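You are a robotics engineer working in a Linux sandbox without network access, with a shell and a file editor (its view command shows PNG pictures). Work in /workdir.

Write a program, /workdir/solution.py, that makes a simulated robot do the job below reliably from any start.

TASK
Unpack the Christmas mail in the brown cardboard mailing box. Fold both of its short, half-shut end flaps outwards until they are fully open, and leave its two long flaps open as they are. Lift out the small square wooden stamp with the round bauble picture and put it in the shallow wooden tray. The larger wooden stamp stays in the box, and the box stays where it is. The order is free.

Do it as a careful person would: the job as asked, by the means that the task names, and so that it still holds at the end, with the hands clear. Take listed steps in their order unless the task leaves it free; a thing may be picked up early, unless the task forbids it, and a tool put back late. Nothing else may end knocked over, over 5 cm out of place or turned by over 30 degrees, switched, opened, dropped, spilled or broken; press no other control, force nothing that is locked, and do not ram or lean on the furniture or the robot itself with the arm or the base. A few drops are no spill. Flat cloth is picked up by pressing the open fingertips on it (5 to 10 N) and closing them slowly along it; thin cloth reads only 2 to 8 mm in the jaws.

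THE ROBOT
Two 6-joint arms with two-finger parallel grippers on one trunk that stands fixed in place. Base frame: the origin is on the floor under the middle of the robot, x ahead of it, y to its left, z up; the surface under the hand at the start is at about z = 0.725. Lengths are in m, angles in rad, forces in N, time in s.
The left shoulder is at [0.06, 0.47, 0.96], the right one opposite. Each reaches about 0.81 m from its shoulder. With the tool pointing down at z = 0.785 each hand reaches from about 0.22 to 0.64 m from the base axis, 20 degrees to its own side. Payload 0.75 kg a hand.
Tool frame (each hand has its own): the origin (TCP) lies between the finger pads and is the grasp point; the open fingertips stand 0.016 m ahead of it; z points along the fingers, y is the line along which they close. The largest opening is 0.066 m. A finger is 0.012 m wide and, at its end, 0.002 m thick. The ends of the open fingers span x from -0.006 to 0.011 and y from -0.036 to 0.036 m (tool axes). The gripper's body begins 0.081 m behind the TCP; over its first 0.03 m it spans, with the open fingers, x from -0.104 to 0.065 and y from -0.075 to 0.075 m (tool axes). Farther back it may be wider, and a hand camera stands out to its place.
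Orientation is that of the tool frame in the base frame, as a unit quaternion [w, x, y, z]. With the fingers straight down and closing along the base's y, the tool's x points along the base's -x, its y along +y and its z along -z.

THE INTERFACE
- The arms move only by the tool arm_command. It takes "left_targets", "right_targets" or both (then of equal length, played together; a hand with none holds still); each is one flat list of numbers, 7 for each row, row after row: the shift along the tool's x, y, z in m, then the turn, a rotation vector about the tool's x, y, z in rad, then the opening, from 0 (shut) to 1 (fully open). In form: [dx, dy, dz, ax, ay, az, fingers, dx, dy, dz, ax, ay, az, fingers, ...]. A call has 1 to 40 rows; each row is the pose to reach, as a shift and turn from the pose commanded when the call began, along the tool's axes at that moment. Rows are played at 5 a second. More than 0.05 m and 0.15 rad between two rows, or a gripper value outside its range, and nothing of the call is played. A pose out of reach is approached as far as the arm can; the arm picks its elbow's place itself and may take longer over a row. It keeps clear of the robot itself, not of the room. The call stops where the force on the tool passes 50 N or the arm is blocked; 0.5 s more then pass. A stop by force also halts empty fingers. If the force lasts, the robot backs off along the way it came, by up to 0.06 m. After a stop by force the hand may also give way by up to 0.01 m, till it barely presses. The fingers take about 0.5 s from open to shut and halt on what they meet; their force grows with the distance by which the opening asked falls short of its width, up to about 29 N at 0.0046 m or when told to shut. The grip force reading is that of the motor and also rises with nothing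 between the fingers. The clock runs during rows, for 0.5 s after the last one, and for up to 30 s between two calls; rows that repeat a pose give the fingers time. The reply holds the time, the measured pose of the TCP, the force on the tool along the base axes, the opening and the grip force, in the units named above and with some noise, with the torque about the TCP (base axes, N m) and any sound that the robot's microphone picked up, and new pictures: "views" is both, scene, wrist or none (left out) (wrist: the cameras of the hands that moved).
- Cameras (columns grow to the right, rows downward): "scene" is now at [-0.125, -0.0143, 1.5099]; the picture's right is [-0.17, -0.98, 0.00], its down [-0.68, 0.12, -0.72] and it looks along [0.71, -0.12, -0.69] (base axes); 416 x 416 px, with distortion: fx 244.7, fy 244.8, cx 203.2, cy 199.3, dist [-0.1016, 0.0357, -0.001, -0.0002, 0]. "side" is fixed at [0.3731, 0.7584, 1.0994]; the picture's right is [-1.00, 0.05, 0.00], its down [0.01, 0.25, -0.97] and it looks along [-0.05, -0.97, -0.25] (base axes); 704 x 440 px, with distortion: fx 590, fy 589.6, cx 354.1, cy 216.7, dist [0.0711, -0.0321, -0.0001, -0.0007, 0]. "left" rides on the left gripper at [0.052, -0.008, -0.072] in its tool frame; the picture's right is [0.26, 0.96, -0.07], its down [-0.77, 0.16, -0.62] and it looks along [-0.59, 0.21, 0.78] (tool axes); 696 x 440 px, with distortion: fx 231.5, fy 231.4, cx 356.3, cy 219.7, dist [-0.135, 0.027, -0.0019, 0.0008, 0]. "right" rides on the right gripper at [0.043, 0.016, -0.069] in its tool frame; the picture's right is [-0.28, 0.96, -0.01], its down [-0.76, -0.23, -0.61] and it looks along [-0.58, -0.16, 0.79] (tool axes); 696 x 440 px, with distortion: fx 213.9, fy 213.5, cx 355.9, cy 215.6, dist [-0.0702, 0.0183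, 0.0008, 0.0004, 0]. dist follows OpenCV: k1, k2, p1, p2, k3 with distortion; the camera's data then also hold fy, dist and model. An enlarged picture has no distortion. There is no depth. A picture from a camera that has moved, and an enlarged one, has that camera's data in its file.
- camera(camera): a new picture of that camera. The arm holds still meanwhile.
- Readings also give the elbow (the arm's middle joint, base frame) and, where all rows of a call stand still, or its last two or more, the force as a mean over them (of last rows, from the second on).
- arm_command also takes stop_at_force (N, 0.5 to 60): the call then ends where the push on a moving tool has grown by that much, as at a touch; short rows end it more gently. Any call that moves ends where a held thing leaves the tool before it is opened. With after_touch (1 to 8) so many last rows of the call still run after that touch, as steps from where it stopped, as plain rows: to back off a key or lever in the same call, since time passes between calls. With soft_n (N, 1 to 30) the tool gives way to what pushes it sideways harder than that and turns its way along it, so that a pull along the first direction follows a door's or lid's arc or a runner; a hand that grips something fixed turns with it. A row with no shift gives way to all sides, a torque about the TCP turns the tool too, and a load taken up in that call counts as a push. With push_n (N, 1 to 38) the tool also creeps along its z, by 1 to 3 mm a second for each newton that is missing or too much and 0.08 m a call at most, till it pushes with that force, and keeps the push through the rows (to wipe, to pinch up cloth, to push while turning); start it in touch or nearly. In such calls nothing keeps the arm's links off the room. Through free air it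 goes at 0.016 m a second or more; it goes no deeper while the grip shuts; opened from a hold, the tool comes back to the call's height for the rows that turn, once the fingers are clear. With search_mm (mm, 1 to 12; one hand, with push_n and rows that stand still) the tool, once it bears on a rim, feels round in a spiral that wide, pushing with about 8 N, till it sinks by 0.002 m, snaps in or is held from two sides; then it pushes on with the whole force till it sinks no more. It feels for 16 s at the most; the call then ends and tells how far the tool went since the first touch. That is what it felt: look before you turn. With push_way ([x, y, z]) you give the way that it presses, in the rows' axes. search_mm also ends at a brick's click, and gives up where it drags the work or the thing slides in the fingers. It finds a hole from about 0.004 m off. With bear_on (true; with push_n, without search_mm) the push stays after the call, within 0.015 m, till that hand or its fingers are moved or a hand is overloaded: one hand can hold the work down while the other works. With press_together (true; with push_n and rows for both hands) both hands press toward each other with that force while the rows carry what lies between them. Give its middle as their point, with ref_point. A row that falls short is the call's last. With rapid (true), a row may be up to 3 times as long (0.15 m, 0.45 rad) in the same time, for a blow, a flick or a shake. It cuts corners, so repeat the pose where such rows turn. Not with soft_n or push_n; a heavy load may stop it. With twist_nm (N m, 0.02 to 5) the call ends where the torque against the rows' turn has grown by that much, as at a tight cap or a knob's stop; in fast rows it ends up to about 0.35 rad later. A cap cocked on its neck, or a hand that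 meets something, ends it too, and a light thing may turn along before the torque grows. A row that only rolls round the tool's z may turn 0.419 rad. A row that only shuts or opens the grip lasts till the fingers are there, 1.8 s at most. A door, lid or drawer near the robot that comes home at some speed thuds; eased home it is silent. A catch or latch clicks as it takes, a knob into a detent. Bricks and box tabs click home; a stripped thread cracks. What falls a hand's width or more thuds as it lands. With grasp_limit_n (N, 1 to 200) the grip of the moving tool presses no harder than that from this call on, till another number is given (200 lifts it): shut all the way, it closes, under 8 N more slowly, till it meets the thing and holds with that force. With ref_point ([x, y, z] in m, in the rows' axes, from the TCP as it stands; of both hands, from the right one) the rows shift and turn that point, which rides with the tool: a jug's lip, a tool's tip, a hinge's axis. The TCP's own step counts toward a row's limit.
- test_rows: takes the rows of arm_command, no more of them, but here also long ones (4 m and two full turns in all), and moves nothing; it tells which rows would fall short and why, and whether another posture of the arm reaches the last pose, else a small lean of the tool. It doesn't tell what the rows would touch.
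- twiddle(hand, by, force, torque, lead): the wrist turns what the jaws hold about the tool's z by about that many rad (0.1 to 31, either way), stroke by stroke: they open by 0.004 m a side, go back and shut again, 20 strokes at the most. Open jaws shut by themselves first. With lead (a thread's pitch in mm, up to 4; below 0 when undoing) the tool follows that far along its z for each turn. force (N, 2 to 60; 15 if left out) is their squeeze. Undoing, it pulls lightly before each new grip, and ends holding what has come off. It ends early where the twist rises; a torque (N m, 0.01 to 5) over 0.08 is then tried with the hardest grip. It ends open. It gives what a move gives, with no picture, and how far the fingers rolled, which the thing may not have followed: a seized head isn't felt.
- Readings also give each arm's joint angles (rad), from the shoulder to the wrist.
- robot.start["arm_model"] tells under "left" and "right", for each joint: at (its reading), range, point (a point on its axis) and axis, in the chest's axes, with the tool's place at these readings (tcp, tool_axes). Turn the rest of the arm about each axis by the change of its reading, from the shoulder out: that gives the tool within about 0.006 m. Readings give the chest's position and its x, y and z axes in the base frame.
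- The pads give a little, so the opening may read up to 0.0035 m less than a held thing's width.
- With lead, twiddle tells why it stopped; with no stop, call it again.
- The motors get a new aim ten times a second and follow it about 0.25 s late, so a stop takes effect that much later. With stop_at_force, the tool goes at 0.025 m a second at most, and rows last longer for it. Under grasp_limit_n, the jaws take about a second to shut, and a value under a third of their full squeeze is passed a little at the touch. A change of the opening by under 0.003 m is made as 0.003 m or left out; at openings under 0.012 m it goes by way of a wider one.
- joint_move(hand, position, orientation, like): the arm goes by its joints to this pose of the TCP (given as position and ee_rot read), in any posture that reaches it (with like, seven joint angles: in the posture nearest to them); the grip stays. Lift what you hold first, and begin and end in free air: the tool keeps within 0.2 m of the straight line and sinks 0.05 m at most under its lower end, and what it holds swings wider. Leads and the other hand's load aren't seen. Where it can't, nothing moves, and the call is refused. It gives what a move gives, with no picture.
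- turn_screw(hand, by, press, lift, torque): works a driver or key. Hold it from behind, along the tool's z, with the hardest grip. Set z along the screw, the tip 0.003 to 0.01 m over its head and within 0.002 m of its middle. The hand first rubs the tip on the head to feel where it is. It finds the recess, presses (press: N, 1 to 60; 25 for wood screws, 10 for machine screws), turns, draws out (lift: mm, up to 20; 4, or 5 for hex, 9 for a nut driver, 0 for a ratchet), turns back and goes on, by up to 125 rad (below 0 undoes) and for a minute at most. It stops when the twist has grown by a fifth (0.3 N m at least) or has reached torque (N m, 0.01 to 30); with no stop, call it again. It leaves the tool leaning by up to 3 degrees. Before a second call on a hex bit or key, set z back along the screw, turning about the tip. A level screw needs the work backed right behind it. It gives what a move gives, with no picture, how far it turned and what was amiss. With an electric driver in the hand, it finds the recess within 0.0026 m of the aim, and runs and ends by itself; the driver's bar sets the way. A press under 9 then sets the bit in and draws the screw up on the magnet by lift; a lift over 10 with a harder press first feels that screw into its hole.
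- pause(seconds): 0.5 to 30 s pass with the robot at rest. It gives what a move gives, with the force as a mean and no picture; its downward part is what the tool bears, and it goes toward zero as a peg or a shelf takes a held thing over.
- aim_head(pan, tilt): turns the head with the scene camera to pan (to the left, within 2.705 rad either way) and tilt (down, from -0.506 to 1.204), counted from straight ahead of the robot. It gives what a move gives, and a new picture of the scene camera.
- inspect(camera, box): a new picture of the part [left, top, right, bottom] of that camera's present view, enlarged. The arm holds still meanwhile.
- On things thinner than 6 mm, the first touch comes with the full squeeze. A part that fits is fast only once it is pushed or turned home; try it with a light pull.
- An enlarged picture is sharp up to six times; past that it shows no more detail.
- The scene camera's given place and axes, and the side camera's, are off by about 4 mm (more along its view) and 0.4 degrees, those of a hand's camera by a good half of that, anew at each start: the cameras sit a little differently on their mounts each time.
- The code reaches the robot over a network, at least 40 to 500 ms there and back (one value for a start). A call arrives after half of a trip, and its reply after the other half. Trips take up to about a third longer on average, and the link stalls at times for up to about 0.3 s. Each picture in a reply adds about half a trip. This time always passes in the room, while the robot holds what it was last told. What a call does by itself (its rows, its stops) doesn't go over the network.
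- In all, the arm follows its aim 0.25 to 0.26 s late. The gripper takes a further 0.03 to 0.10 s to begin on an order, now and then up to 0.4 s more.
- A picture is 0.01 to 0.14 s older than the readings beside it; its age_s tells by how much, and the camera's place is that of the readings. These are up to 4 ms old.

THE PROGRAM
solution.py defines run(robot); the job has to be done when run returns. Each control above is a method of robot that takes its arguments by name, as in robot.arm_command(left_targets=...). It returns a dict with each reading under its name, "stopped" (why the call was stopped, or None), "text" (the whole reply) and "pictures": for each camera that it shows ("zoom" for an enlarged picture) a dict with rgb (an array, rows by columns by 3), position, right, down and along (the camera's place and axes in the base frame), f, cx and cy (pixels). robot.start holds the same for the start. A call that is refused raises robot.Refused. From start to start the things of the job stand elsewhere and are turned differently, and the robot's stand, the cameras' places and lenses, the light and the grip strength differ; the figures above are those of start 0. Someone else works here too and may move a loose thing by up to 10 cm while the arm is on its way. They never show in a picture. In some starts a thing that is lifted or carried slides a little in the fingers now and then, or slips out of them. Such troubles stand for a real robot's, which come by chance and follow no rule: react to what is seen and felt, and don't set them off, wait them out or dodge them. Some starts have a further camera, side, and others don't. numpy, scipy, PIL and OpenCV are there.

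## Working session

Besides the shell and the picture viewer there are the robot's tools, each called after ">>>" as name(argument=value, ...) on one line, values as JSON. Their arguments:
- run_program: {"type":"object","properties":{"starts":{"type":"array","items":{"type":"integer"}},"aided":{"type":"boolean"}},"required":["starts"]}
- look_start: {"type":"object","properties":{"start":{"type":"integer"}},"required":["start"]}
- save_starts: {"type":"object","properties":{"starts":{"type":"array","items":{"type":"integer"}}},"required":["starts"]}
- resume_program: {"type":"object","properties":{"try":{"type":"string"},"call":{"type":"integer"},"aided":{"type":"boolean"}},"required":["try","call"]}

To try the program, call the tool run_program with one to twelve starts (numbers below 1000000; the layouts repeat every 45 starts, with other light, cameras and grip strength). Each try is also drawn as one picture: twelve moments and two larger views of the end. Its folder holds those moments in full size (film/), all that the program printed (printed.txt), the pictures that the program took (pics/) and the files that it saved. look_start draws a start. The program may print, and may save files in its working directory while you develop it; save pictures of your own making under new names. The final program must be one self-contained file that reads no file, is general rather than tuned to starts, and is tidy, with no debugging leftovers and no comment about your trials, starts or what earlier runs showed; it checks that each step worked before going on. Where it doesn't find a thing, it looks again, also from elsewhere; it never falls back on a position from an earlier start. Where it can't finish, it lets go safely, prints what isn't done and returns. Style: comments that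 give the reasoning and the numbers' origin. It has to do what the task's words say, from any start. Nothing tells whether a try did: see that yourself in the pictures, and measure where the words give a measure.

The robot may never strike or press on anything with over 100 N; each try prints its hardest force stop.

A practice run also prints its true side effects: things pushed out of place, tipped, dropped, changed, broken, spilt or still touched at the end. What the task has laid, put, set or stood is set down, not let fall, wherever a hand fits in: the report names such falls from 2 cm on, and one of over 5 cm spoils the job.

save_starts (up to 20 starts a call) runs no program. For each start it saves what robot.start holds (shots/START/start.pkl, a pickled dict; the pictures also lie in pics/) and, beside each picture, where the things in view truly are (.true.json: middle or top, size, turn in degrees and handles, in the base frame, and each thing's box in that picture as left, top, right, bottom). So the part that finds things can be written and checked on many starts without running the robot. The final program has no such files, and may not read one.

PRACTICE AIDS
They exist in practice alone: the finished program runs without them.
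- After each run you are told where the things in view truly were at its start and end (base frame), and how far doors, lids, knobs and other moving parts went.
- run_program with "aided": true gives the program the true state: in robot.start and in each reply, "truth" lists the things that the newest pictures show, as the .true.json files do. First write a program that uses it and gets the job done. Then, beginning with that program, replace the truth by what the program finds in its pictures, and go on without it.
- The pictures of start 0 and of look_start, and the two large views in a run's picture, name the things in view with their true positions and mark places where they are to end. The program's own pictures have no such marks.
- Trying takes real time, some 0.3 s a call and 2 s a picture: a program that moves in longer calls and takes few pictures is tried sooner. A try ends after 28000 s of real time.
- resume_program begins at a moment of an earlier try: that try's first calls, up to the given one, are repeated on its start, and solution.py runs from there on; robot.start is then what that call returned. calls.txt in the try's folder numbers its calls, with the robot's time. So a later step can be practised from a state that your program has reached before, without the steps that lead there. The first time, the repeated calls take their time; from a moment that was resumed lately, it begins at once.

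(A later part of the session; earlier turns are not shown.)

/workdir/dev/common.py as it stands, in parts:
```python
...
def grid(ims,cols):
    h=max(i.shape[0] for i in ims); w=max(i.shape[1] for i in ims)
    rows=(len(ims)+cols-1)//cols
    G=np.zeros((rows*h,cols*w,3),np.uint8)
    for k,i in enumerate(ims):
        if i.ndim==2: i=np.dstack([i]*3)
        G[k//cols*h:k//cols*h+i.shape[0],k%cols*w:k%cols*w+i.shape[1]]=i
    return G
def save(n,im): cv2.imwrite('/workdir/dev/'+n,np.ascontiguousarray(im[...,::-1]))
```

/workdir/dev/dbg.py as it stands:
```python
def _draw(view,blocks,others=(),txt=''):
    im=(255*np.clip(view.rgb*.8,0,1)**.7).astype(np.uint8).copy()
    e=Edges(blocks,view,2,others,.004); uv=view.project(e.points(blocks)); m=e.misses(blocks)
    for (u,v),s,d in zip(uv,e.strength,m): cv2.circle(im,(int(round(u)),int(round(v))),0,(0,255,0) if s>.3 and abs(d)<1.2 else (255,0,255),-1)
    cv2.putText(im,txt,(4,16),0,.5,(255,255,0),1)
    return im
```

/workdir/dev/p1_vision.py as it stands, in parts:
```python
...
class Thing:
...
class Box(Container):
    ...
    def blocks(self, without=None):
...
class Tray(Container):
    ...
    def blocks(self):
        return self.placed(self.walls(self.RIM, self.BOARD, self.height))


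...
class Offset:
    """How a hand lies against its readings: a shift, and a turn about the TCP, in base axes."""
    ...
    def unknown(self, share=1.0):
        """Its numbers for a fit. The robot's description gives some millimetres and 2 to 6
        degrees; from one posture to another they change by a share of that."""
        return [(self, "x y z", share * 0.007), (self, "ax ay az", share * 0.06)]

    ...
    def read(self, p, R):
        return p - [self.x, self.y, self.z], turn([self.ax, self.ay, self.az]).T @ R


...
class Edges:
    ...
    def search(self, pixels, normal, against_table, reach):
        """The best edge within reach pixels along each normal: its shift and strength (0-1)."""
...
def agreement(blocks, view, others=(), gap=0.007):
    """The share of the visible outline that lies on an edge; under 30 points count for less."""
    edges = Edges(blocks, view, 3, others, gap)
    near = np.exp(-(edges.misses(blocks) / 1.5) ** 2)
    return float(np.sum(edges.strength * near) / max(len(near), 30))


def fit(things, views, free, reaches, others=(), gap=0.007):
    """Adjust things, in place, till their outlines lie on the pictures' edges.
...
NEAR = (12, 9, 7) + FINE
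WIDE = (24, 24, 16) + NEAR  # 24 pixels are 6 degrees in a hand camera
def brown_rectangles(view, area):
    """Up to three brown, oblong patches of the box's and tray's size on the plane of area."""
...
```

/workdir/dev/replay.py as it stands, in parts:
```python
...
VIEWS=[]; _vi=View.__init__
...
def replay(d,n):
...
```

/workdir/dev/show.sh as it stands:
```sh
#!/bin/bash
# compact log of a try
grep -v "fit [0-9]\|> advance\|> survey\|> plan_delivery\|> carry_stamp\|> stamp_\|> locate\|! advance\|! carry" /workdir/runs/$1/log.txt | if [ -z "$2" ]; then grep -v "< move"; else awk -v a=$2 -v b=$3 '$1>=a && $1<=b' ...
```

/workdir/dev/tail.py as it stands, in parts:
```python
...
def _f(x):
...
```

```bash
cd /workdir/dev && cat p4_job.py tail.py replay.py dbg.py common.py
```

```text
# ---------------------------------------------------------------------------------------------
# The job
# ---------------------------------------------------------------------------------------------

FLAP_OPEN = 115 * DEG  # as far out as the wider of the two open long flaps
ROUNDS = 8  # five do the job: two flaps, two carries and the last look; the rest are retries


class Job:
    def __init__(self, robot):
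        self.robot = robot
        self.arms = Arm(robot, "left"), Arm(robot, "right")
        self.white = white_of(robot.start["pictures"]["scene"]["rgb"])
        self.calibration = {}
        self.box = self.tray = self.stamp = self.grasp = self.planner = None
        self.head = self.box_view = self.tray_view = None
        self.undone = ["the left flap", "the right flap", "the stamp"]

    def nearest(self, thing):
        return sorted(self.arms, key=lambda arm: np.linalg.norm(arm.shoulder - thing.place))

    # Moving about

    def travel(self, arm, pose):
        """Straight up out of whatever the hand is in, then across above the box."""
        if self.planner and arm.pose[0][2] < self.planner.safe_z - 0.02:
            arm.move(*self.planner.way_up(arm, arm.pose))
        if not arm.holds and arm.gap < OPENING:
            arm.grip(OPENING)
        arm.move(pose)

    def park(self, arm):
        """Ahead of its own shoulder, high and a little outwards, a hand hides nothing."""
        place = arm.shoulder * [1, 1.1, 1] + [0.26, 0, 0.14]
        if np.linalg.norm(arm.pose[0] - place) > 0.03:
            self.travel(arm, (place, DOWN))

    # Looking with the head

    def zoom(self, point, half):
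        """An enlarged head picture that shows half metres to each side of a point."""
        reach = half / np.linalg.norm(point - self.head.eye) * self.head.focal[0]
        middle = np.clip(self.head.project(point), reach, np.array(self.head.brown.shape[::-1]) - reach)
        box = [int(v) for v in (*(middle - reach), *(middle + reach))]
        return View(self.robot.inspect(camera="scene", box=box)["pictures"]["zoom"], self.white)

    def search_table(self):
        """Find box and tray anywhere on the table, turning the head if they aren't ahead."""
        # Till a hand has measured it, the table is taken as a forearm under the starting hands.
        z = self.box.z if self.box else np.mean(
            [self.robot.start[arm.side + "_position"][2] for arm in self.arms]) - 0.29
        flaps = {"left": self.box.left, "right": self.box.right} if self.box else {}
        for pan in (0.0, 0.3, -0.3):
            self.head = View(self.robot.aim_head(pan=pan, tilt=0.9)["pictures"]["scene"], self.white)
            area = Thing(*turn(Z * pan) @ [0.5, 0, z], 0)
            view = self.zoom(area.place, 0.62)
            patches = brown_rectangles(view, area)
            box = find_box(view, patches, **flaps)
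            tray = box and find_tray(view, [p for p in patches if not box.covers(p.place, 0.03)])
            if tray:
                return box, tray
        raise Trouble("the box and the tray were not both found")

    def check_places(self):
        self.box_view, self.tray_view = (self.zoom(t.place + 0.03 * Z, 0.28) for t in (self.box, self.tray))
        if not self.planner:
            fit_shape(self.box, self.box_view, NEAR)
            fit_shape(self.tray, self.tray_view, NEAR)
        fit([self.box], [self.box_view], [(self.box, "x y", 0.02), (self.box, "yaw", 0.1)], NEAR,
            self.tray.blocks())
        tray_fits = fit([self.tray], [self.tray_view], [(self.tray, "x y", 0.02), (self.tray, "yaw", 0.1)],
                        NEAR, self.box.blocks())
        return measure_flaps(self.box, self.box_view) > 0.75 and tray_fits > 0.7

    def survey(self):
        """With the hands out of the way, see where box and tray now are and how the flaps stand."""
        for arm in self.arms:
            self.park(arm)
        if not (self.planner and self.check_places()):
            found = self.search_table()
            if self.planner:  # they were moved, and keep the sizes already measured
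                found = [replace(old, x=new.x, y=new.y, yaw=new.yaw)
                         for old, new in zip((self.box, self.tray), found)]
            self.box, self.tray = found
            if not self.check_places():
                raise Trouble("the box or the tray is not seen clearly")
        if not self.planner:
            self.measure_height()
        self.planner = Planner(self.box, self.tray)

    # Looking with the hands

    def view_from_above(self, arm, point, z):
        """The hand camera sees past the fingers when the TCP stands a little short of the point."""
        self.travel(arm, in_reach(arm, np.array([point[0] - 0.04, point[1], z]), DOWN))
        return arm.view()

    def views_into_box(self, arm):
        along = 0.04 * self.box.axes[:, 1]
        return [self.view_from_above(arm, self.box.place + shift, self.box.top + 0.09)
                for shift in (along, -along)]

    def measure_height(self):
        """The head alone can't tell a near, small box from a far, large one; with a hand it can."""
        arm, eye = self.nearest(self.box)[0], self.box_view.eye
        view = self.view_from_above(arm, self.box.place, arm.pose[0][2])
        results = []
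        for z in self.box.z + np.arange(-0.12, 0.13, 0.03):
            box, view.offset = self.box.at_height(z, eye), Offset()
            score = fit([box], [self.box_view, view], [(box, "x y z length width height", 0.1),
                        *view.offset.unknown()], WIDE, self.tray.at_height(z, eye).blocks())
            results.append((score, box, view.offset))
        score, box, view.offset = max(results, key=lambda result: result[0])
        if score < 0.68:  # right heights score 0.8 or more, wrong ones up to 0.65
            raise Trouble("the hand and the head don't agree on the box")
        self.box, arm.offset = box, view.offset
        views = [view] + self.views_into_box(arm)
        free = [(box, "x y z length width height", 0.02), (box, "yaw front back", 0.05),
                (box, "end_flap long_flap", 0.01), *arm.offset.unknown()]
        free += [entry for view in views for entry in view.own_offset.unknown(0.15)]
        fit([box], [self.box_view] + views, free, NEAR, self.tray.at_height(box.z, eye).blocks())
        self.tray = self.tray.at_height(box.z, eye)
        self.calibration[arm] = arm.offset

    def calibrate(self, arm):
        """Find how the second hand lies, from how it sees the tray and the box."""
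        between = (self.tray.place + self.box.place) / 2 - 0.08 * X
        views = [self.view_from_above(arm, point, self.planner.safe_z + 0.04)
                 for point in (self.tray.place - 0.04 * X, between)]
        results = []
        for ax, ay in itertools.product((-0.05, 0.05), repeat=2):
            offset = views[0].offset = views[1].offset = Offset(ax=ax, ay=ay)
            results.append((fit([self.box, self.tray], views, offset.unknown(), WIDE), offset))
        score, offset = max(results, key=lambda result: result[0])
        if score < 0.5:
            raise Trouble(f"the {arm.side} hand doesn't see box and tray where they were")
        arm.offset = self.calibration[arm] = offset

    def look(self, arm, at=None):
        """Correct the hand's offset for this posture, and see that a thing hasn't been moved."""
        view = arm.view()
        view.offset = replace(self.calibration[arm])
        things = [self.box, self.tray]
        fit(things, [view], view.offset.unknown(0.3), NEAR)
        if at and agreement(at.blocks(), view, things[at is self.box].blocks()) < 0.5:
            raise Trouble(f"the {type(at).__name__.lower()} is no longer where it was")
        arm.offset = view.offset
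        return view

    # The flaps

    def open_flap(self, name):
        plans = (self.planner.flap(arm, name) for arm in self.nearest(self.box))
        plan = next(filter(None, plans), None)
        if not plan:
            raise Trouble(f"no hand gets at the {name} flap")
        self.approach(plan, self.box)
        plan.arm.move(*plan.way_in[1:])
        plan.arm.settle(plan.way_in[-1], 0.003)
        for pose in plan.work:  # a call for each, so that no error adds up
            plan.arm.move(pose, step=0.008)
        setattr(self.box, name, FLAP_AIM)
        plan.arm.move(*plan.way_out)

    def approach(self, plan, thing):
        if plan.arm not in self.calibration:
            self.calibrate(plan.arm)
        self.travel(plan.arm, plan.way_in[0])
        return self.look(plan.arm, thing)

    # The stamp

    def container_of(self, point):
        return next((thing for thing in (self.box, self.tray) if thing.covers(point)), None)

    def stamp_in_box(self):
        """Two views from above place it in height too; it may lie on the larger stamp or not."""
        arm, box = self.nearest(self.box)[0], self.box
        views = self.views_into_box(arm)
        for view in views:
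            view.offset = replace(self.calibration[arm])
            fit([box], [view], view.offset.unknown(0.15), NEAR, self.tray.blocks())
        grid = plane(replace(box, z=box.z + CARD + 2 * Stamp.THICK), box.width / 2, box.length / 2, 0.001)
        for view in views:
            stamp = find_bauble(view, grid, box.blocks())
            if stamp:
                fit_stamp(stamp, views, box.blocks(), {"z side": 0.005})
                return stamp
        return None

    def stamp_near(self, point):
        """Look with the head for the stamp on the table or in the tray, within 12 cm of a point."""
        area = Thing(*point[:2], self.box.z + Stamp.THICK + Tray.BOARD * self.tray.covers(point), 0)
        return find_bauble(self.zoom(area.place, 0.14), plane(area, 0.12, 0.12, 0.001),
                           self.planner.blocks, self.stamp and self.stamp.side)

    def locate_stamp(self):
        stamp = None
        if self.stamp and not self.box.covers(self.stamp.place):
            stamp = self.stamp_near(self.stamp.place)
        stamp = stamp or self.stamp_in_box()
        if not stamp:
            raise Trouble("the bauble stamp was not found")
        self.stamp = stamp

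    def sight_stamp(self, view):
        """Place the stamp as this hand sees it; its known size tells how far off it is."""
        old = self.stamp
        new = find_bauble(view, plane(old, 0.05, 0.05, 0.001), self.planner.blocks, old.side)
        if not new or np.linalg.norm(new.place - old.place) > 0.015:
            raise Trouble("the stamp is no longer where it was")
        new.side = old.side
        fit_stamp(new, [view], self.planner.blocks, {"z": 0.004, "side": 0.001})
        self.stamp = new

    def pick(self, plan):
        arm, (yaw, *hold) = plan.arm, plan.hold
        self.approach(plan, self.container_of(self.stamp.place))
        arm.move(*plan.way_in[1:])
        self.sight_stamp(arm.view())
        p, R = holding(self.stamp.place, yaw + wrap(self.stamp.yaw - yaw, np.pi / 2), *hold)
        arm.settle((p + (GRIP_DEPTH + 0.01) * Z, R))
        arm.move((p, R), step=0.008)
        arm.grip(0)
        if abs(arm.width - self.stamp.side) > 0.007:  # the pads give by up to 3.5 mm
            arm.grip(OPENING)
            raise Trouble("the fingers did not close on the stamp's sides")
        self.grasp = plan
        arm.move(*self.planner.way_up(arm, (p, R)))

    def deliver(self, plan):
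        arm, (p, R) = plan.arm, plan.work[0]
        target = self.container_of(p)
        if target:
            self.approach(plan, target)
        else:
            self.travel(arm, plan.way_in[0])
        arm.move(*plan.way_in[1:], (p + 0.016 * Z, R))
        arm.touch_down()
        arm.grip(arm.width + 0.016)
        self.stamp.x, self.stamp.y, _ = p
        arm.move(*self.planner.way_up(arm, arm.pose))

    def plan_delivery(self, grasp, table):
        """Into the tray if this hand reaches it, else onto the table for the other hand."""
        other = self.arms[grasp.arm is self.arms[0]]
        spots = [(cost + 0.1 * np.linalg.norm(p - self.tray.place), p)
                 for cost, p in tray_spots(self.tray_view, self.tray, self.stamp.side)]
        plan = self.planner.put_down(grasp, self.stamp, spots)
        if not plan:
            spots = table_spots(table, self.middle, self.stamp.side)
            spots = [(cost + 0.03 * abs(p[1]), p) for cost, p in spots]
            plan = self.planner.put_down(grasp, self.stamp, spots, other)
        return plan

    @property
    def middle(self):
        """The part of the table where the two arms' reaches overlap."""
        return Thing(0.35, 0, self.box.z, 0)

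    def carry_stamp(self, table):
        held = any(arm.holds for arm in self.arms)
        grasps = [self.grasp] if held else (self.planner.grasp(arm, self.stamp)
                                            for arm in self.nearest(self.tray))
        for grasp in filter(None, grasps):
            delivery = self.plan_delivery(grasp, table)
            if delivery:
                self.park(self.arms[grasp.arm is self.arms[0]])
                if not held:
                    self.pick(grasp)
                self.deliver(delivery)
                return
        raise Trouble("no hand can take the stamp toward the tray")

    def advance(self):
        """Look at how things stand, and do the next thing that is still to do."""
        self.survey()
        flaps = [name for name in ("left", "right") if getattr(self.box, name) < FLAP_OPEN]
        self.undone = [f"the {name} flap" for name in flaps] + ["the stamp"]
        held = any(arm.holds for arm in self.arms)
        if flaps and not held:
            self.open_flap(flaps[0])
            return
        table = self.zoom(self.middle.place, 0.28)
        if not held:
            self.locate_stamp()
        if not held and self.tray.covers(self.stamp.place, -0.02):
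            self.undone.remove("the stamp")
        else:
            self.carry_stamp(table)


def run(robot):
    job = Job(robot)
    for _ in range(ROUNDS):
        try:
            job.advance()
        except (Trouble, robot.Refused) as trouble:
            print("Trying again:", trouble)
        if not job.undone:
            print("Done: both end flaps are open and the bauble stamp lies in the tray.")
            return
    print("Not done:", ", ".join(job.undone))


# ---- practice logging ----
import pickle as _pk, time as _tm
np.set_printoptions(suppress=True,linewidth=200,precision=3)
_L=[]; _log=[]; _depth=[0]; _T={}
def _say(*a): _log.append('%3d '%len(_L)+'  '*_depth[0]+' '.join(str(x) for x in a))
def _f(x):
    if isinstance(x,Arm): return x.side
    if isinstance(x,Offset): return 'off(%.0f %.0f %.0f|%.1f %.1f %.1f)'%(x.x*1e3,x.y*1e3,x.z*1e3,x.ax/DEG,x.ay/DEG,x.az/DEG)
    if isinstance(x,Box): return 'box(%.3f %.3f %.3f y%.1f %.3f %.3f %.3f L%.0f R%.0f F%.0f B%.0f)'%(x.x,x.y,x.z,x.yaw/DEG,x.length,x.width,x.height,x.left/DEG,x.right/DEG,x.front/DEG,x.back/DEG)
    if isinstance(x,Tray): return 'tray(%.3f %.3f y%.1f %.3f %.3f %.3f)'%(x.x,x.y,x.yaw/DEG,x.length,x.width,x.height)
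    if isinstance(x,Stamp): return '%s(%.3f %.3f %.3f y%.1f s%.4f)'%(type(x).__name__,x.x,x.y,x.z,x.yaw/DEG,x.side)
    if isinstance(x,Plan): return 'plan(%s %.4f %s z%s %s)'%(x.arm.side,x.score,x.work[0][0],x.work[0][1][:,2],np.array(x.hold))
    if isinstance(x,(float,np.floating)): return '%.3f'%x
    if isinstance(x,(str,bool,int,np.bool_)) or x is None: return str(x)
    if isinstance(x,np.ndarray) and x.size==3: return str(x)
    if isinstance(x,(tuple,list)) and len(x)<3: return '['+' '.join(_f(y) for y in x)+']'
    return '.'
def _wrap(owner,name,after=None,quiet=False):
    fn=owner[name] if isinstance(owner,dict) else getattr(owner,name)
    def w(*a,**k):
        if not quiet: _say('>',name,*[_f(x) for x in a])
        _depth[0]+=1; t=_tm.time()
        try: r=fn(*a,**k)
        except Exception as e:
            _depth[0]-=1; _say('!',name,repr(e)); raise
        _depth[0]-=1
        if r is not None or after or quiet: _say('<',name,_f(r),after(r,*a) if after else '','%.0fs'%(_tm.time()-t))
        return r
    if isinstance(owner,dict): owner[name]=w
    else: setattr(owner,name,w)
def _true(*names): return ' TRUE '+' '.join('%s %s %s %s %s'%(_T[n]['centre'],_T[n].get('foot_top_z',''),_T[n].get('size',''),[_T[n][k] for k in ('yaw','tilt','now') if k in _T[n]],'') for n in names if n in _T) if _T else ''
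def _ag(v,j): return 'box %.2f tray %.2f'%(agreement(j.box.blocks(),v,j.tray.blocks()),agreement(j.tray.blocks(),v,j.box.blocks()))
_after={'check_places':lambda r,j:'%.2f %.2f '%(agreement(j.box.blocks(),j.box_view),agreement(j.tray.blocks(),j.tray_view,j.box.blocks()))+_f(j.box)+_f(j.tray)+(' TRUE %s'%[_T['mailing box %s flap'%n]['now'] for n in ('left','right')] if _T else ''),
 'measure_height':lambda r,j:_f(j.box)+_f(j.arms[0].offset)+_true('mailing box'),'calibrate':lambda r,j,a:_f(a.offset),
 'look':lambda r,j,a,*_:_f(a.offset)+_ag(r,j),'sight_stamp':lambda r,j,*_:_f(j.stamp)+_true('bauble stamp'),'locate_stamp':lambda r,j,*_:_f(j.stamp)+_true('bauble stamp')}
for _n,_v in list(vars(Job).items()):
    if callable(_v) and _n not in ('__init__','nearest','travel','park','zoom','container_of','view_from_above','views_into_box','approach','other'): _wrap(Job,_n,_after.get(_n),_n in ('look','check_places','sight_stamp'))
for _n in ('flap',): _wrap(Planner,_n,quiet=True)
_wrap(Arm,'grip',lambda r,a,g:'%s width %.4f at %s'%(a.side,a.width,a.pose[0]),True)
_wrap(Arm,'touch_down',lambda r,a:'%s'%a.pose[0])
_wrap(Arm,'move',lambda r,a,*p:'%s %s err %s'%(a.side,p[-1][0],np.round(1000*(a.pose[0]-p[-1][0]))),True)
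_wrap(globals(),'fit',lambda r,t,v,*_:_f(t[0])+str(len(v)),True)
class _Rec:
    def __init__(s,r): s._r=r; s.start=r.start; s.Refused=r.Refused
    def __getattr__(s,n):
        def call(**k):
            r=getattr(s._r,n)(**k); _L.append((n,k,r))
            for t in r.get('truth') or []: _T[t['name']+('_top' if 'top' in t else '')]=t
            if 'sound' in r.get('text','').lower() or 'heard' in r.get('text','').lower(): _say('SOUND',[l for l in r['text'].split('\n') if 'sound' in l.lower() or 'heard' in l.lower()])
            return r
        return call
_run=run
def run(robot):
    try: _run(_Rec(robot))
    finally:
        open('log.txt','w').write('\n'.join(_log)+'\n')
        _pk.dump((robot.start,_L),open('rec.pkl','wb'))
"""Replays a recorded try against the present code; returns the job when call n is asked for."""
from common import *
import time
for f in ('p1_vision.py','p2_arm.py','p3_plan.py','p4_job.py','dbg.py'): exec(open('/workdir/dev/'+f).read())
np.set_printoptions(suppress=True,linewidth=200,precision=3)
class End(BaseException): pass
class Play:
    class Refused(Exception): pass
    def __init__(s,d,n):
        s.start,s.L=pickle.load(open(glob.glob(f'/workdir/runs/{d}')[-1]+'/rec.pkl','rb')); s.i=0; s.n=min(n,len(s.L))
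    def __getattr__(s,name):
        def call(**k):
            if s.i>=s.n: raise End()
            if s.L[s.i][0]!=name:
                if name=='arm_command': return [r for n,_,r in s.L[:s.i] if 'left_position' in r][-1]
                while s.L[s.i][0]=='arm_command': s.i+=1
                assert s.L[s.i][0]==name,(s.i,name,s.L[s.i][0])
            s.i+=1; return s.L[s.i-1][2]
        return call
VIEWS=[]; _vi=View.__init__
def _init(s,*a,**k): _vi(s,*a,**k); VIEWS.append(s)
View.__init__=_init
def replay(d,n):
    job=Job(Play(d,n))
    try:
        while job.undone:
            try: job.advance()
            except Trouble as t: print('trouble',t)
    except End: pass
    return job
def _draw(view,blocks,others=(),txt=''):
    im=(255*np.clip(view.rgb*.8,0,1)**.7).astype(np.uint8).copy()
    e=Edges(blocks,view,2,others,.004); uv=view.project(e.points(blocks)); m=e.misses(blocks)
    for (u,v),s,d in zip(uv,e.strength,m): cv2.circle(im,(int(round(u)),int(round(v))),0,(0,255,0) if s>.3 and abs(d)<1.2 else (255,0,255),-1)
    cv2.putText(im,txt,(4,16),0,.5,(255,255,0),1)
    return im
import json,glob,pickle,sys,numpy as np,cv2
def truth(s):
    T={}
    for f in glob.glob(f'/workdir/shots/{s}/pics/*.true.json'):
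        for t in json.load(open(f))['things']:
            T[t['name']+('_top' if 'top' in t else '')]=t
    return T
def start(s): return pickle.load(open(f'/workdir/shots/{s}/start.pkl','rb'))
def starts(): return sorted(int(p.split('/')[-1]) for p in glob.glob('/workdir/shots/*'))
def grid(ims,cols):
    h=max(i.shape[0] for i in ims); w=max(i.shape[1] for i in ims)
    rows=(len(ims)+cols-1)//cols
    G=np.zeros((rows*h,cols*w,3),np.uint8)
    for k,i in enumerate(ims):
        if i.ndim==2: i=np.dstack([i]*3)
        G[k//cols*h:k//cols*h+i.shape[0],k%cols*w:k%cols*w+i.shape[1]]=i
    return G
def save(n,im): cv2.imwrite('/workdir/dev/'+n,np.ascontiguousarray(im[...,::-1]))
```

```bash
cd /workdir && ls runs; ls runs/011_start4 runs/011_start4/pics | head -40; cat dev/a8.py; ls shots/0 shots/0/pics
```

```text
004_start0
005_start0
006_start0
006_start30
006_start4
007_start15
007_start22
007_start34
007_start38
007_start40
007_start9
008_start0
008_start30
008_start4
009_start0
010_start0
011_start0
011_start30
011_start34
011_start4
runs/011_start4:
calls.txt
film
film.png
log.txt
pics
printed.txt
rec.pkl
solution.py

runs/011_start4/pics:
000_left.json
000_left.png
000_right.json
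000_right.png
000_scene.json
000_scene.png
000_side.json
000_side.png
004_scene.json
004_scene.png
005_zoom.json
005_zoom.png
006_zoom.json
006_zoom.png
007_zoom.json
007_zoom.png
011_left.json
011_left.png
015_left.json
015_left.png
019_left.json
019_left.png
023_left.json
023_left.png
042_zoom.json
042_zoom.png
043_zoom.json
043_zoom.png
047_left.json
from common import *
import time
for f in ('p1_vision.py','p2_arm.py','p3_plan.py'): exec(open(f).read())
np.set_printoptions(suppress=True,linewidth=200,precision=3)
class Rb: pass
bp=best_plan; last=[None]
def best_plan(options,make):
    def mk(*a):
        p=make(*a)
        if p: p.work=type('L',(list,),{})(p.work); p.work.args=a; p.work.room=p.score
        return p
    return bp(options,mk)
def d(p,sc): return 'NONE' if not p else '%2.0f %s'%(p.work.room*1000,[int(round(x*k)) for x,k in zip(np.hstack(p.work.args),sc)])
D=1/DEG
for s in map(int,sys.argv[1:]):
    rb=Rb(); rb.start=start(s); T=truth(s); L,R=Arm(rb,'left'),Arm(rb,'right')
    b=T['mailing box']; t=T['wooden stamp tray']; S=T['bauble stamp']
    box=Box(*b['centre'][:2],b['foot_top_z'][0],(b['yaw']+90)*DEG,*b['size'])
    tray=Tray(*t['centre'][:2],t['foot_top_z'][0],(t['yaw']+90)*DEG,*t['size'])
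    st=Stamp(*S['centre'][:2],S['foot_top_z'][1],box.yaw,S['size'][0])
    P=Planner(box,tray); t0=time.time()
    fl,fr=P.flap(L,'left'),P.flap(L,'right'); t1=time.time(); g=P.grasp(L,st)
    G=plane(Thing(.35,0,box.z,0),.1,.16,.02).reshape(-1,3)
    G=G[(G[:,0]>.285)&~box.covers(G,.045)&~tray.covers(G,.045)]
    h=g and P.put_down(g,st,[(.03*np.hypot(p[0]-.3,p[1]),p) for p in G],R)
    print(s,box.place,'%.2f'%box.length,'| L',d(fl,[D,D,D,1000]),'| R',d(fr,[D,D,D,1000]),'| G',d(g,[D,D,1000,D]),'| H',d(h,[100,100,100,D]),'t %.0f %.0f'%(t1-t0,time.time()-t1),flush=True)
shots/0:
pics
start.pkl

shots/0/pics:
000_left.json
000_left.png
000_left.true.json
000_right.json
000_right.png
000_right.true.json
000_scene.json
000_scene.png
000_scene.true.json
000_side.json
000_side.png
000_side.true.json
```

```bash
cd /workdir/dev && ./show.sh 011_start0 | head -120
```

```text
 2 > search_table .
 4 < search_table [box(0.458 0.076 0.732 y-4.7 0.309 0.116 0.068 L30 R30 F115 B100) tray(0.435 -0.259 y-1.5 0.264 0.193 0.024)] 2s
 6 < check_places True 0.90 0.94 box(0.458 0.076 0.732 y-4.8 0.311 0.119 0.065 L30 R32 F115 B100)tray(0.434 -0.262 y-1.4 0.263 0.194 0.027) TRUE [30.0, 30.0] 2s
 6 > measure_height .
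 15 < measure_height box(0.456 0.075 0.735 y-4.7 0.309 0.117 0.068 L30 R32 F117 B99)off(4 4 12|1.6 1.6 -1.3) TRUE [0.454, 0.075, 0.759] [0.725, 0.794] [0.309, 0.117, 0.069] [-95.0, 0] 16s
 15 > open_flap . left
 15 < flap plan(left 0.0191 [0.467 0.186 0.837] z[ 0.041 0.498 -0.866] []) 0s
 18 < look . off(2 2 12|1.1 1.4 -0.5)box 0.86 tray 0.00 2s
 32 < check_places True 0.92 0.94 box(0.455 0.077 0.735 y-4.5 0.309 0.117 0.068 L131 R31 F117 B99)tray(0.432 -0.261 y-1.3 0.262 0.194 0.027) TRUE [128.8, 29.9] 1s
 32 > open_flap . right
 32 < flap plan(left 0.0191 [ 0.448 -0.036 0.839] z[-0.039 -0.498 -0.866] []) 0s
 35 < look . off(3 4 10|0.7 1.1 -2.1)box 0.92 tray 0.91 2s
 48 < check_places True 0.87 0.91 box(0.455 0.076 0.735 y-4.5 0.309 0.117 0.068 L131 R136 F117 B99)tray(0.432 -0.261 y-1.4 0.262 0.194 0.027) TRUE [128.8, 135.3] 1s
 55 < stamp_in_box Stamp(0.455 0.076 0.783 y355.4 s0.0462) 8s
 55 < locate_stamp Stamp(0.455 0.076 0.783 y355.4 s0.0462) TRUE [0.454, 0.077, 0.764] [0.752, 0.776] [0.046, 0.046, 0.024] [-94.0, 0] 8s
 55 < plan_delivery plan(left 0.0083 [ 0.302 -0.026 0.763] z[ 0.139 0. -0.99 ] []) 3s
 55 > pick . plan(left 0.0189 [0.456 0.076 0.783] z[-0.07 0.006 -0.998] [-0.081 -0.07 0. 0. ])
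 58 < look . off(4 4 11|1.2 1.6 -1.5)box 0.89 tray 0.03 1s
 61 < sight_stamp Stamp(0.456 0.077 0.783 y355.3 s0.0462) TRUE [0.454, 0.077, 0.764] [0.752, 0.776] [0.046, 0.046, 0.024] [-94.0, 0] 0s
 64 < grip left width 0.0446 at [0.458 0.077 0.783] 2s
 65 > deliver . plan(left 0.0083 [ 0.302 -0.026 0.763] z[ 0.139 0. -0.99 ] [])
 67 > touch_down left
 72 < touch_down [ 0.305 -0.032 0.765] 8s
 73 < grip left width 0.0605 at [ 0.305 -0.032 0.764] 1s
 75 < grip left width 0.0657 at [ 0.304 -0.032 0.917] 1s
 78 < check_places True 0.87 0.91 box(0.455 0.076 0.735 y-4.5 0.309 0.117 0.068 L131 R136 F117 B99)tray(0.432 -0.261 y-1.4 0.262 0.194 0.027) TRUE [128.8, 135.3] 2s
 80 < stamp_near Stamp(0.306 -0.032 0.758 y0.1 s0.0452) 1s
 80 < locate_stamp Stamp(0.306 -0.032 0.758 y0.1 s0.0452) TRUE [0.307, -0.031, 0.737] [0.725, 0.749] [0.046, 0.046, 0.024] [-90.0, 0] 1s
 80 < plan_delivery plan(right -0.0068 [ 0.466 -0.205 0.764] z[ 0.208 0. -0.978] []) 2s
 80 > pick . plan(right 0.0148 [ 0.302 -0.032 0.758] z[ 0.208 0. -0.978] [0.001 0.209 0. 0. ])
 80 > calibrate . right
 86 < calibrate off(-0 -9 18|0.5 4.1 -1.7) 10s
 89 < look . off(3 -12 9|-1.3 3.5 -2.8)box 0.86 tray 0.75 1s
 92 < sight_stamp Stamp(0.302 -0.028 0.758 y1.4 s0.0452) TRUE [0.307, -0.031, 0.737] [0.725, 0.749] [0.046, 0.046, 0.024] [-90.0, 0] 0s
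 95 < grip right width 0.0446 at [ 0.299 -0.028 0.758] 2s
 96 > deliver . plan(right -0.0068 [ 0.466 -0.205 0.764] z[ 0.208 0. -0.978] [])
 99 < look . off(-0 -11 11|1.4 3.3 -2.8)box 0.73 tray 0.81 2s
100 > touch_down right
105 < touch_down [ 0.472 -0.199 0.765] 11s
106 < grip right width 0.0608 at [ 0.473 -0.199 0.765] 1s
108 < grip right width 0.0657 at [ 0.471 -0.201 0.913] 1s
111 < check_places True 0.87 0.91 box(0.455 0.076 0.735 y-4.5 0.309 0.117 0.068 L131 R136 F117 B99)tray(0.433 -0.261 y-1.4 0.262 0.194 0.027) TRUE [128.8, 135.3] 1s
113 < stamp_near Stamp(0.478 -0.205 0.764 y-1.0 s0.0457) 0s
113 < locate_stamp Stamp(0.478 -0.205 0.764 y-1.0 s0.0457) TRUE [0.478, -0.204, 0.743] [0.731, 0.755] [0.046, 0.046, 0.024] [-91.0, 0] 0s
```

```bash
cd /workdir/dev && cat > b1.py <<'E'
exec(open('replay.py').read())
ims=[]
for d in ('011_start4','011_start34'):
    j=replay(d,4)
    v=VIEWS[-1]; z=j.box.z
    P=brown_rectangles(v,Thing(.5,0,z,0)); print(d,P,j.box,j.tray)
    im=_draw(v,np.array([*j.box.blocks(),*j.tray.blocks()])); ims+=[im,np.uint8(v.brown*255)]
save('v.png',grid(ims,2))
E
python3 b1.py
```

```text
011_start4 [Container(x=np.float64(0.4700000000000003), y=np.float64(-0.21499999999999952), z=np.float64(0.79545), yaw=np.float64(1.3962634015954636), length=np.float64(0.3513840000000001), width=np.float64(0.23894112000000006), height=0), Container(x=np.float64(0.6850000000000005), y=np.float64(0.1500000000000008), z=np.float64(0.79545), yaw=np.float64(-0.17453292519943295), length=np.float64(0.4676921040000002), width=np.float64(0.31803063072000015), height=0), Container(x=np.float64(0.2550000000000001), y=np.float64(0.2600000000000009), z=np.float64(0.79545), yaw=np.float64(0.17453292519943295), length=np.float64(0.24), width=np.float64(0.1632), height=0)]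 Box(x=0.5567481306425696, y=0.12428320646850877, z=np.float64(0.79545), yaw=-0.11436676030263673, length=0.3696883783030108, width=0.14031191158102746, height=0.07799814292670641, left=0.5235987755982988, right=0.5235987755982988, front=2.007128639793479, back=1.7453292519943295, end_flap=0.43, long_flap=0.47) Tray(x=0.6510737001122967, y=0.1333502644716812, z=np.float64(0.79545), yaw=-0.11233418039191767, length=0.40816325596253594, width=0.32651607344274963, height=0.012396097673121284)
011_start34 [Container(x=np.float64(0.40500000000000025), y=np.float64(-0.21499999999999952), z=np.float64(0.7764), yaw=np.float64(1.0471975511965976), length=np.float64(0.3513840000000001), width=np.float64(0.23894112000000006), height=0), Container(x=np.float64(0.5350000000000004), y=np.float64(0.1650000000000008), z=np.float64(0.7764), yaw=np.float64(0.0), length=np.float64(0.4676921040000002), width=np.float64(0.31803063072000015), height=0)] Box(x=0.45041177953480077, y=0.1445386484262758, z=np.float64(0.7764), yaw=-0.053337878648918445, length=0.3602020910770161, width=0.13594440518291906, height=0.07962903192068313, left=0.5235987755982988, right=0.5235987755982988, front=2.007128639793479, back=1.7453292519943295, end_flap=0.43, long_flap=0.47) Tray(x=0.3934256255860218, y=-0.21660490852417622, z=np.float64(0.7764), yaw=1.1321686874576455, length=0.3313163680298879, width=0.19100613575730485, height=0.017297788463626146)
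```

View /workdir/dev/v.png

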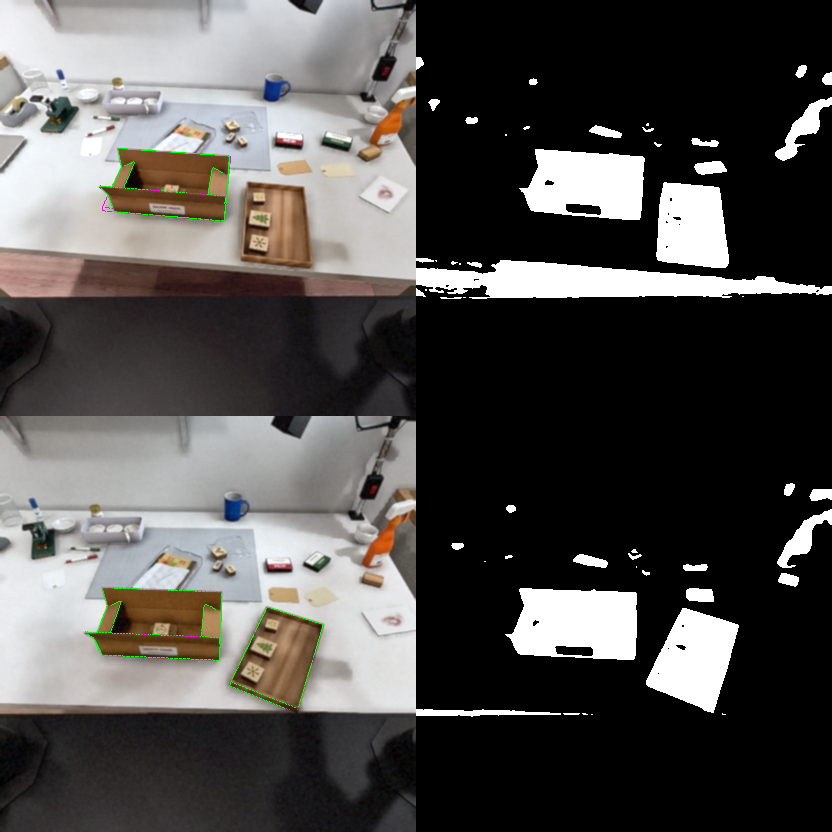

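```bash
cd /workdir/dev && ./show.sh 011_start34 | grep -n "calibrate" | head -4; cat > b2.py <<'E'
exec(open('replay.py').read())
import re
d=sys.argv[1]
n=[int(l.split()[0]) for l in open(f'/workdir/runs/{d}/log.txt') if re.search(r'[<!] calibrate',l)][0]
j=replay(d,n)
pickle.dump((j.box,j.tray,j.tray_view,j.box_view,VIEWS[-2:]),open(f'/tmp/cal_{d}.pkl','wb'))
T={t['name']:t for _,_,r in j.robot.L for t in r.get('truth') or [] if 'centre' in t}
print(T['wooden stamp tray'],T['mailing box']); print(j.tray,j.box)
E
(python3 b2.py 011_start34 & python3 b2.py 011_start0; python3 b2.py 011_start30; wait) 2>&1 | sed 's/np.float64//g'
```

```text
31: 78 > calibrate . right
32: 84 ! calibrate Trouble("the right hand doesn't see box and tray where they were")
39: 89 > calibrate . right
40: 95 ! calibrate Trouble("the right hand doesn't see box and tray where they were")
{'name': 'wooden stamp tray', 'centre': [0.433, -0.26, 0.739], 'size': [0.265, 0.195, 0.028], 'yaw': 89.0, 'tilt': 0, 'foot_top_z': [0.725, 0.753]} {'name': 'mailing box', 'centre': [0.454, 0.077, 0.759], 'size': [0.309, 0.117, 0.069], 'yaw': -94.0, 'tilt': 0, 'foot_top_z': [0.725, 0.794]}
Tray(x=0.4323357133973354, y=-0.26083316545635143, z=0.7348671308701603, yaw=-0.023958641504716403, length=(0.262210870502642), width=(0.19355743270953582), height=(0.026568019041076685)) Box(x=0.45489448470455673, y=0.07636045087086818, z=0.7348671308701603, yaw=-0.07814760150902524, length=0.30890986278607807, width=0.1173288038138856, height=0.0680440406065983, left=2.2893571068172873, right=2.379172297578495, front=2.0339584525184886, back=1.7335572886374988, end_flap=0.4317445554332532, long_flap=0.4651984182140461)
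trouble the right hand doesn't see box and tray where they were
{'name': 'wooden stamp tray', 'centre': [0.388, -0.213, 0.796], 'size': [0.323, 0.195, 0.028], 'yaw': -25.0, 'tilt': 0, 'foot_top_z': [0.782, 0.811]} {'name': 'mailing box', 'centre': [0.448, 0.144, 0.822], 'size': [0.36, 0.136, 0.08], 'yaw': -93.0, 'tilt': 0, 'foot_top_z': [0.782, 0.862]}
Tray(x=0.3836257957373971, y=-0.21306866272153288, z=0.7898189330054868, yaw=1.1328569072348165, length=(0.3260010880741436), width=(0.1846933477125151), height=(0.018431026808404555)) Box(x=0.43827313963742387, y=0.14083731797494428, z=0.7898189330054868, yaw=-0.05342416724860036, length=0.3538191870702691, width=0.13352408917992656, height=0.07924476353153216, left=2.202919856384665, right=2.2474693227152525, front=2.032303675225617, back=1.7260825500404673, end_flap=0.42925372300688347, long_flap=0.47603244591130806)
trouble the left arm stopped: stopped in row 18 (left hand): the held thing left the tool; the commanded pose is now the measured one
{'name': 'wooden stamp tray', 'centre': [0.438, -0.258, 0.725], 'size': [0.299, 0.18, 0.026], 'yaw': -55.0, 'tilt': 0, 'foot_top_z': [0.712, 0.738]} {'name': 'mailing box', 'centre': [0.54, 0.062, 0.744], 'size': [0.287, 0.109, 0.064], 'yaw': -92.0, 'tilt': 0, 'foot_top_z': [0.712, 0.776]}
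Tray(x=0.4414541485451851, y=-0.25930099527219724, z=0.7124028716779116, yaw=0.6074332550876292, length=(0.2978968734929936), width=(0.17963296341531254), height=(0.02426573924344329)) Box(x=0.54418791272791, y=0.06203553749041896, z=0.7124028716779116, yaw=-0.03698035883813802, length=0.28752649742121794, width=0.10976826916211636, height=0.06410295412573361, left=2.489216537860869, right=2.695415189650619, front=2.0272083850955434, back=1.7262593231296124, end_flap=0.4263447455770623, long_flap=0.4597539715623373)
```

```bash
cd /workdir/dev && cat > b3.py <<'E'
exec(open('replay.py').read())
exec(open('tail.py').read().split('def _wrap')[0])
ims=[]
for d in sys.argv[1:]:
    box,tray,tv,bv,views=pickle.load(open(f'/tmp/cal_{d}.pkl','rb'))
    res=[]
    for ax, ay in itertools.product((-0.05, 0.05), repeat=2):
        offset = views[0].offset = views[1].offset = Offset(ax=ax, ay=ay)
        res.append((fit([box, tray], views, offset.unknown(), WIDE), offset)); print(d,_f(res[-1]))
    offset=views[0].offset = views[1].offset =max(res,key=lambda r:r[0])[1]
    free=[(tray,"x y length width height",0.005),(tray,'z',0.002),*offset.unknown()]+[e for v in views for e in v.own_offset.unknown(0.15)]
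    s=fit([box,tray],[tv]+views,free,NEAR); print(s,_f(offset),[_f(v.own_offset) for v in views],_f(tray),tray.z)
    B=np.array([*box.blocks(),*tray.blocks()])
    print([agreement(B,v) for v in [tv]+views])
    ims+=[_draw(v,B) for v in [tv]+views]
save('v.png',grid(ims,3))
E
python3 b3.py 011_start34 011_start0 011_start30
```

```text
011_start34 [0.455 off(-9 2 -9|-1.9 -4.9 -0.5)]
011_start34 [0.405 off(-9 4 -6|-2.6 -4.8 -0.7)]
011_start34 [0.449 off(-9 2 -9|-1.9 -4.9 -0.5)]
011_start34 [0.452 off(-9 2 -9|-1.9 -4.9 -0.5)]
0.7929967917207315 off(-3 2 1|-2.3 -2.9 -0.1) ['off(1 -0 0|-0.5 0.1 0.3)', 'off(-0 0 -0|0.5 -0.1 -0.3)'] tray(0.378 -0.212 y64.9 0.316 0.181 0.027) 0.7912541012573019
[0.8817358531808168, 0.7929967917207315, 0.8106767553286449]
011_start0 [0.578 off(-0 -9 18|0.5 4.1 -1.7)]
011_start0 [0.580 off(-0 -9 18|0.5 4.1 -1.7)]
011_start0 [0.583 off(-0 -9 18|0.5 4.1 -1.7)]
011_start0 [0.584 off(-0 -9 18|0.5 4.1 -1.7)]
0.7875512087159718 off(-2 -7 14|0.9 3.4 -1.8) ['off(-0 1 0|0.9 0.1 -0.2)', 'off(0 -1 -0|-0.9 -0.1 0.2)'] tray(0.433 -0.261 y-1.4 0.262 0.193 0.027) 0.7338543130805335
[0.8877898891247015, 0.9290485007667352, 0.7875512087159718]
011_start30 [0.558 off(-4 -9 7|2.9 1.1 0.2)]
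011_start30 [0.370 off(5 -4 5|1.4 3.3 0.2)]
011_start30 [0.555 off(-2 -10 7|3.1 1.6 0.1)]
011_start30 [0.550 off(-1 -10 7|3.2 1.9 0.1)]
0.829665125031411 off(3 -6 6|2.1 3.0 -0.1) ['off(-1 -1 1|0.6 -0.1 -0.4)', 'off(1 1 -1|-0.6 0.2 0.4)'] tray(0.440 -0.261 y34.8 0.298 0.175 0.025) 0.7115480995712782
[0.9294927453550721, 0.829665125031411, 0.8587817797655708]
```

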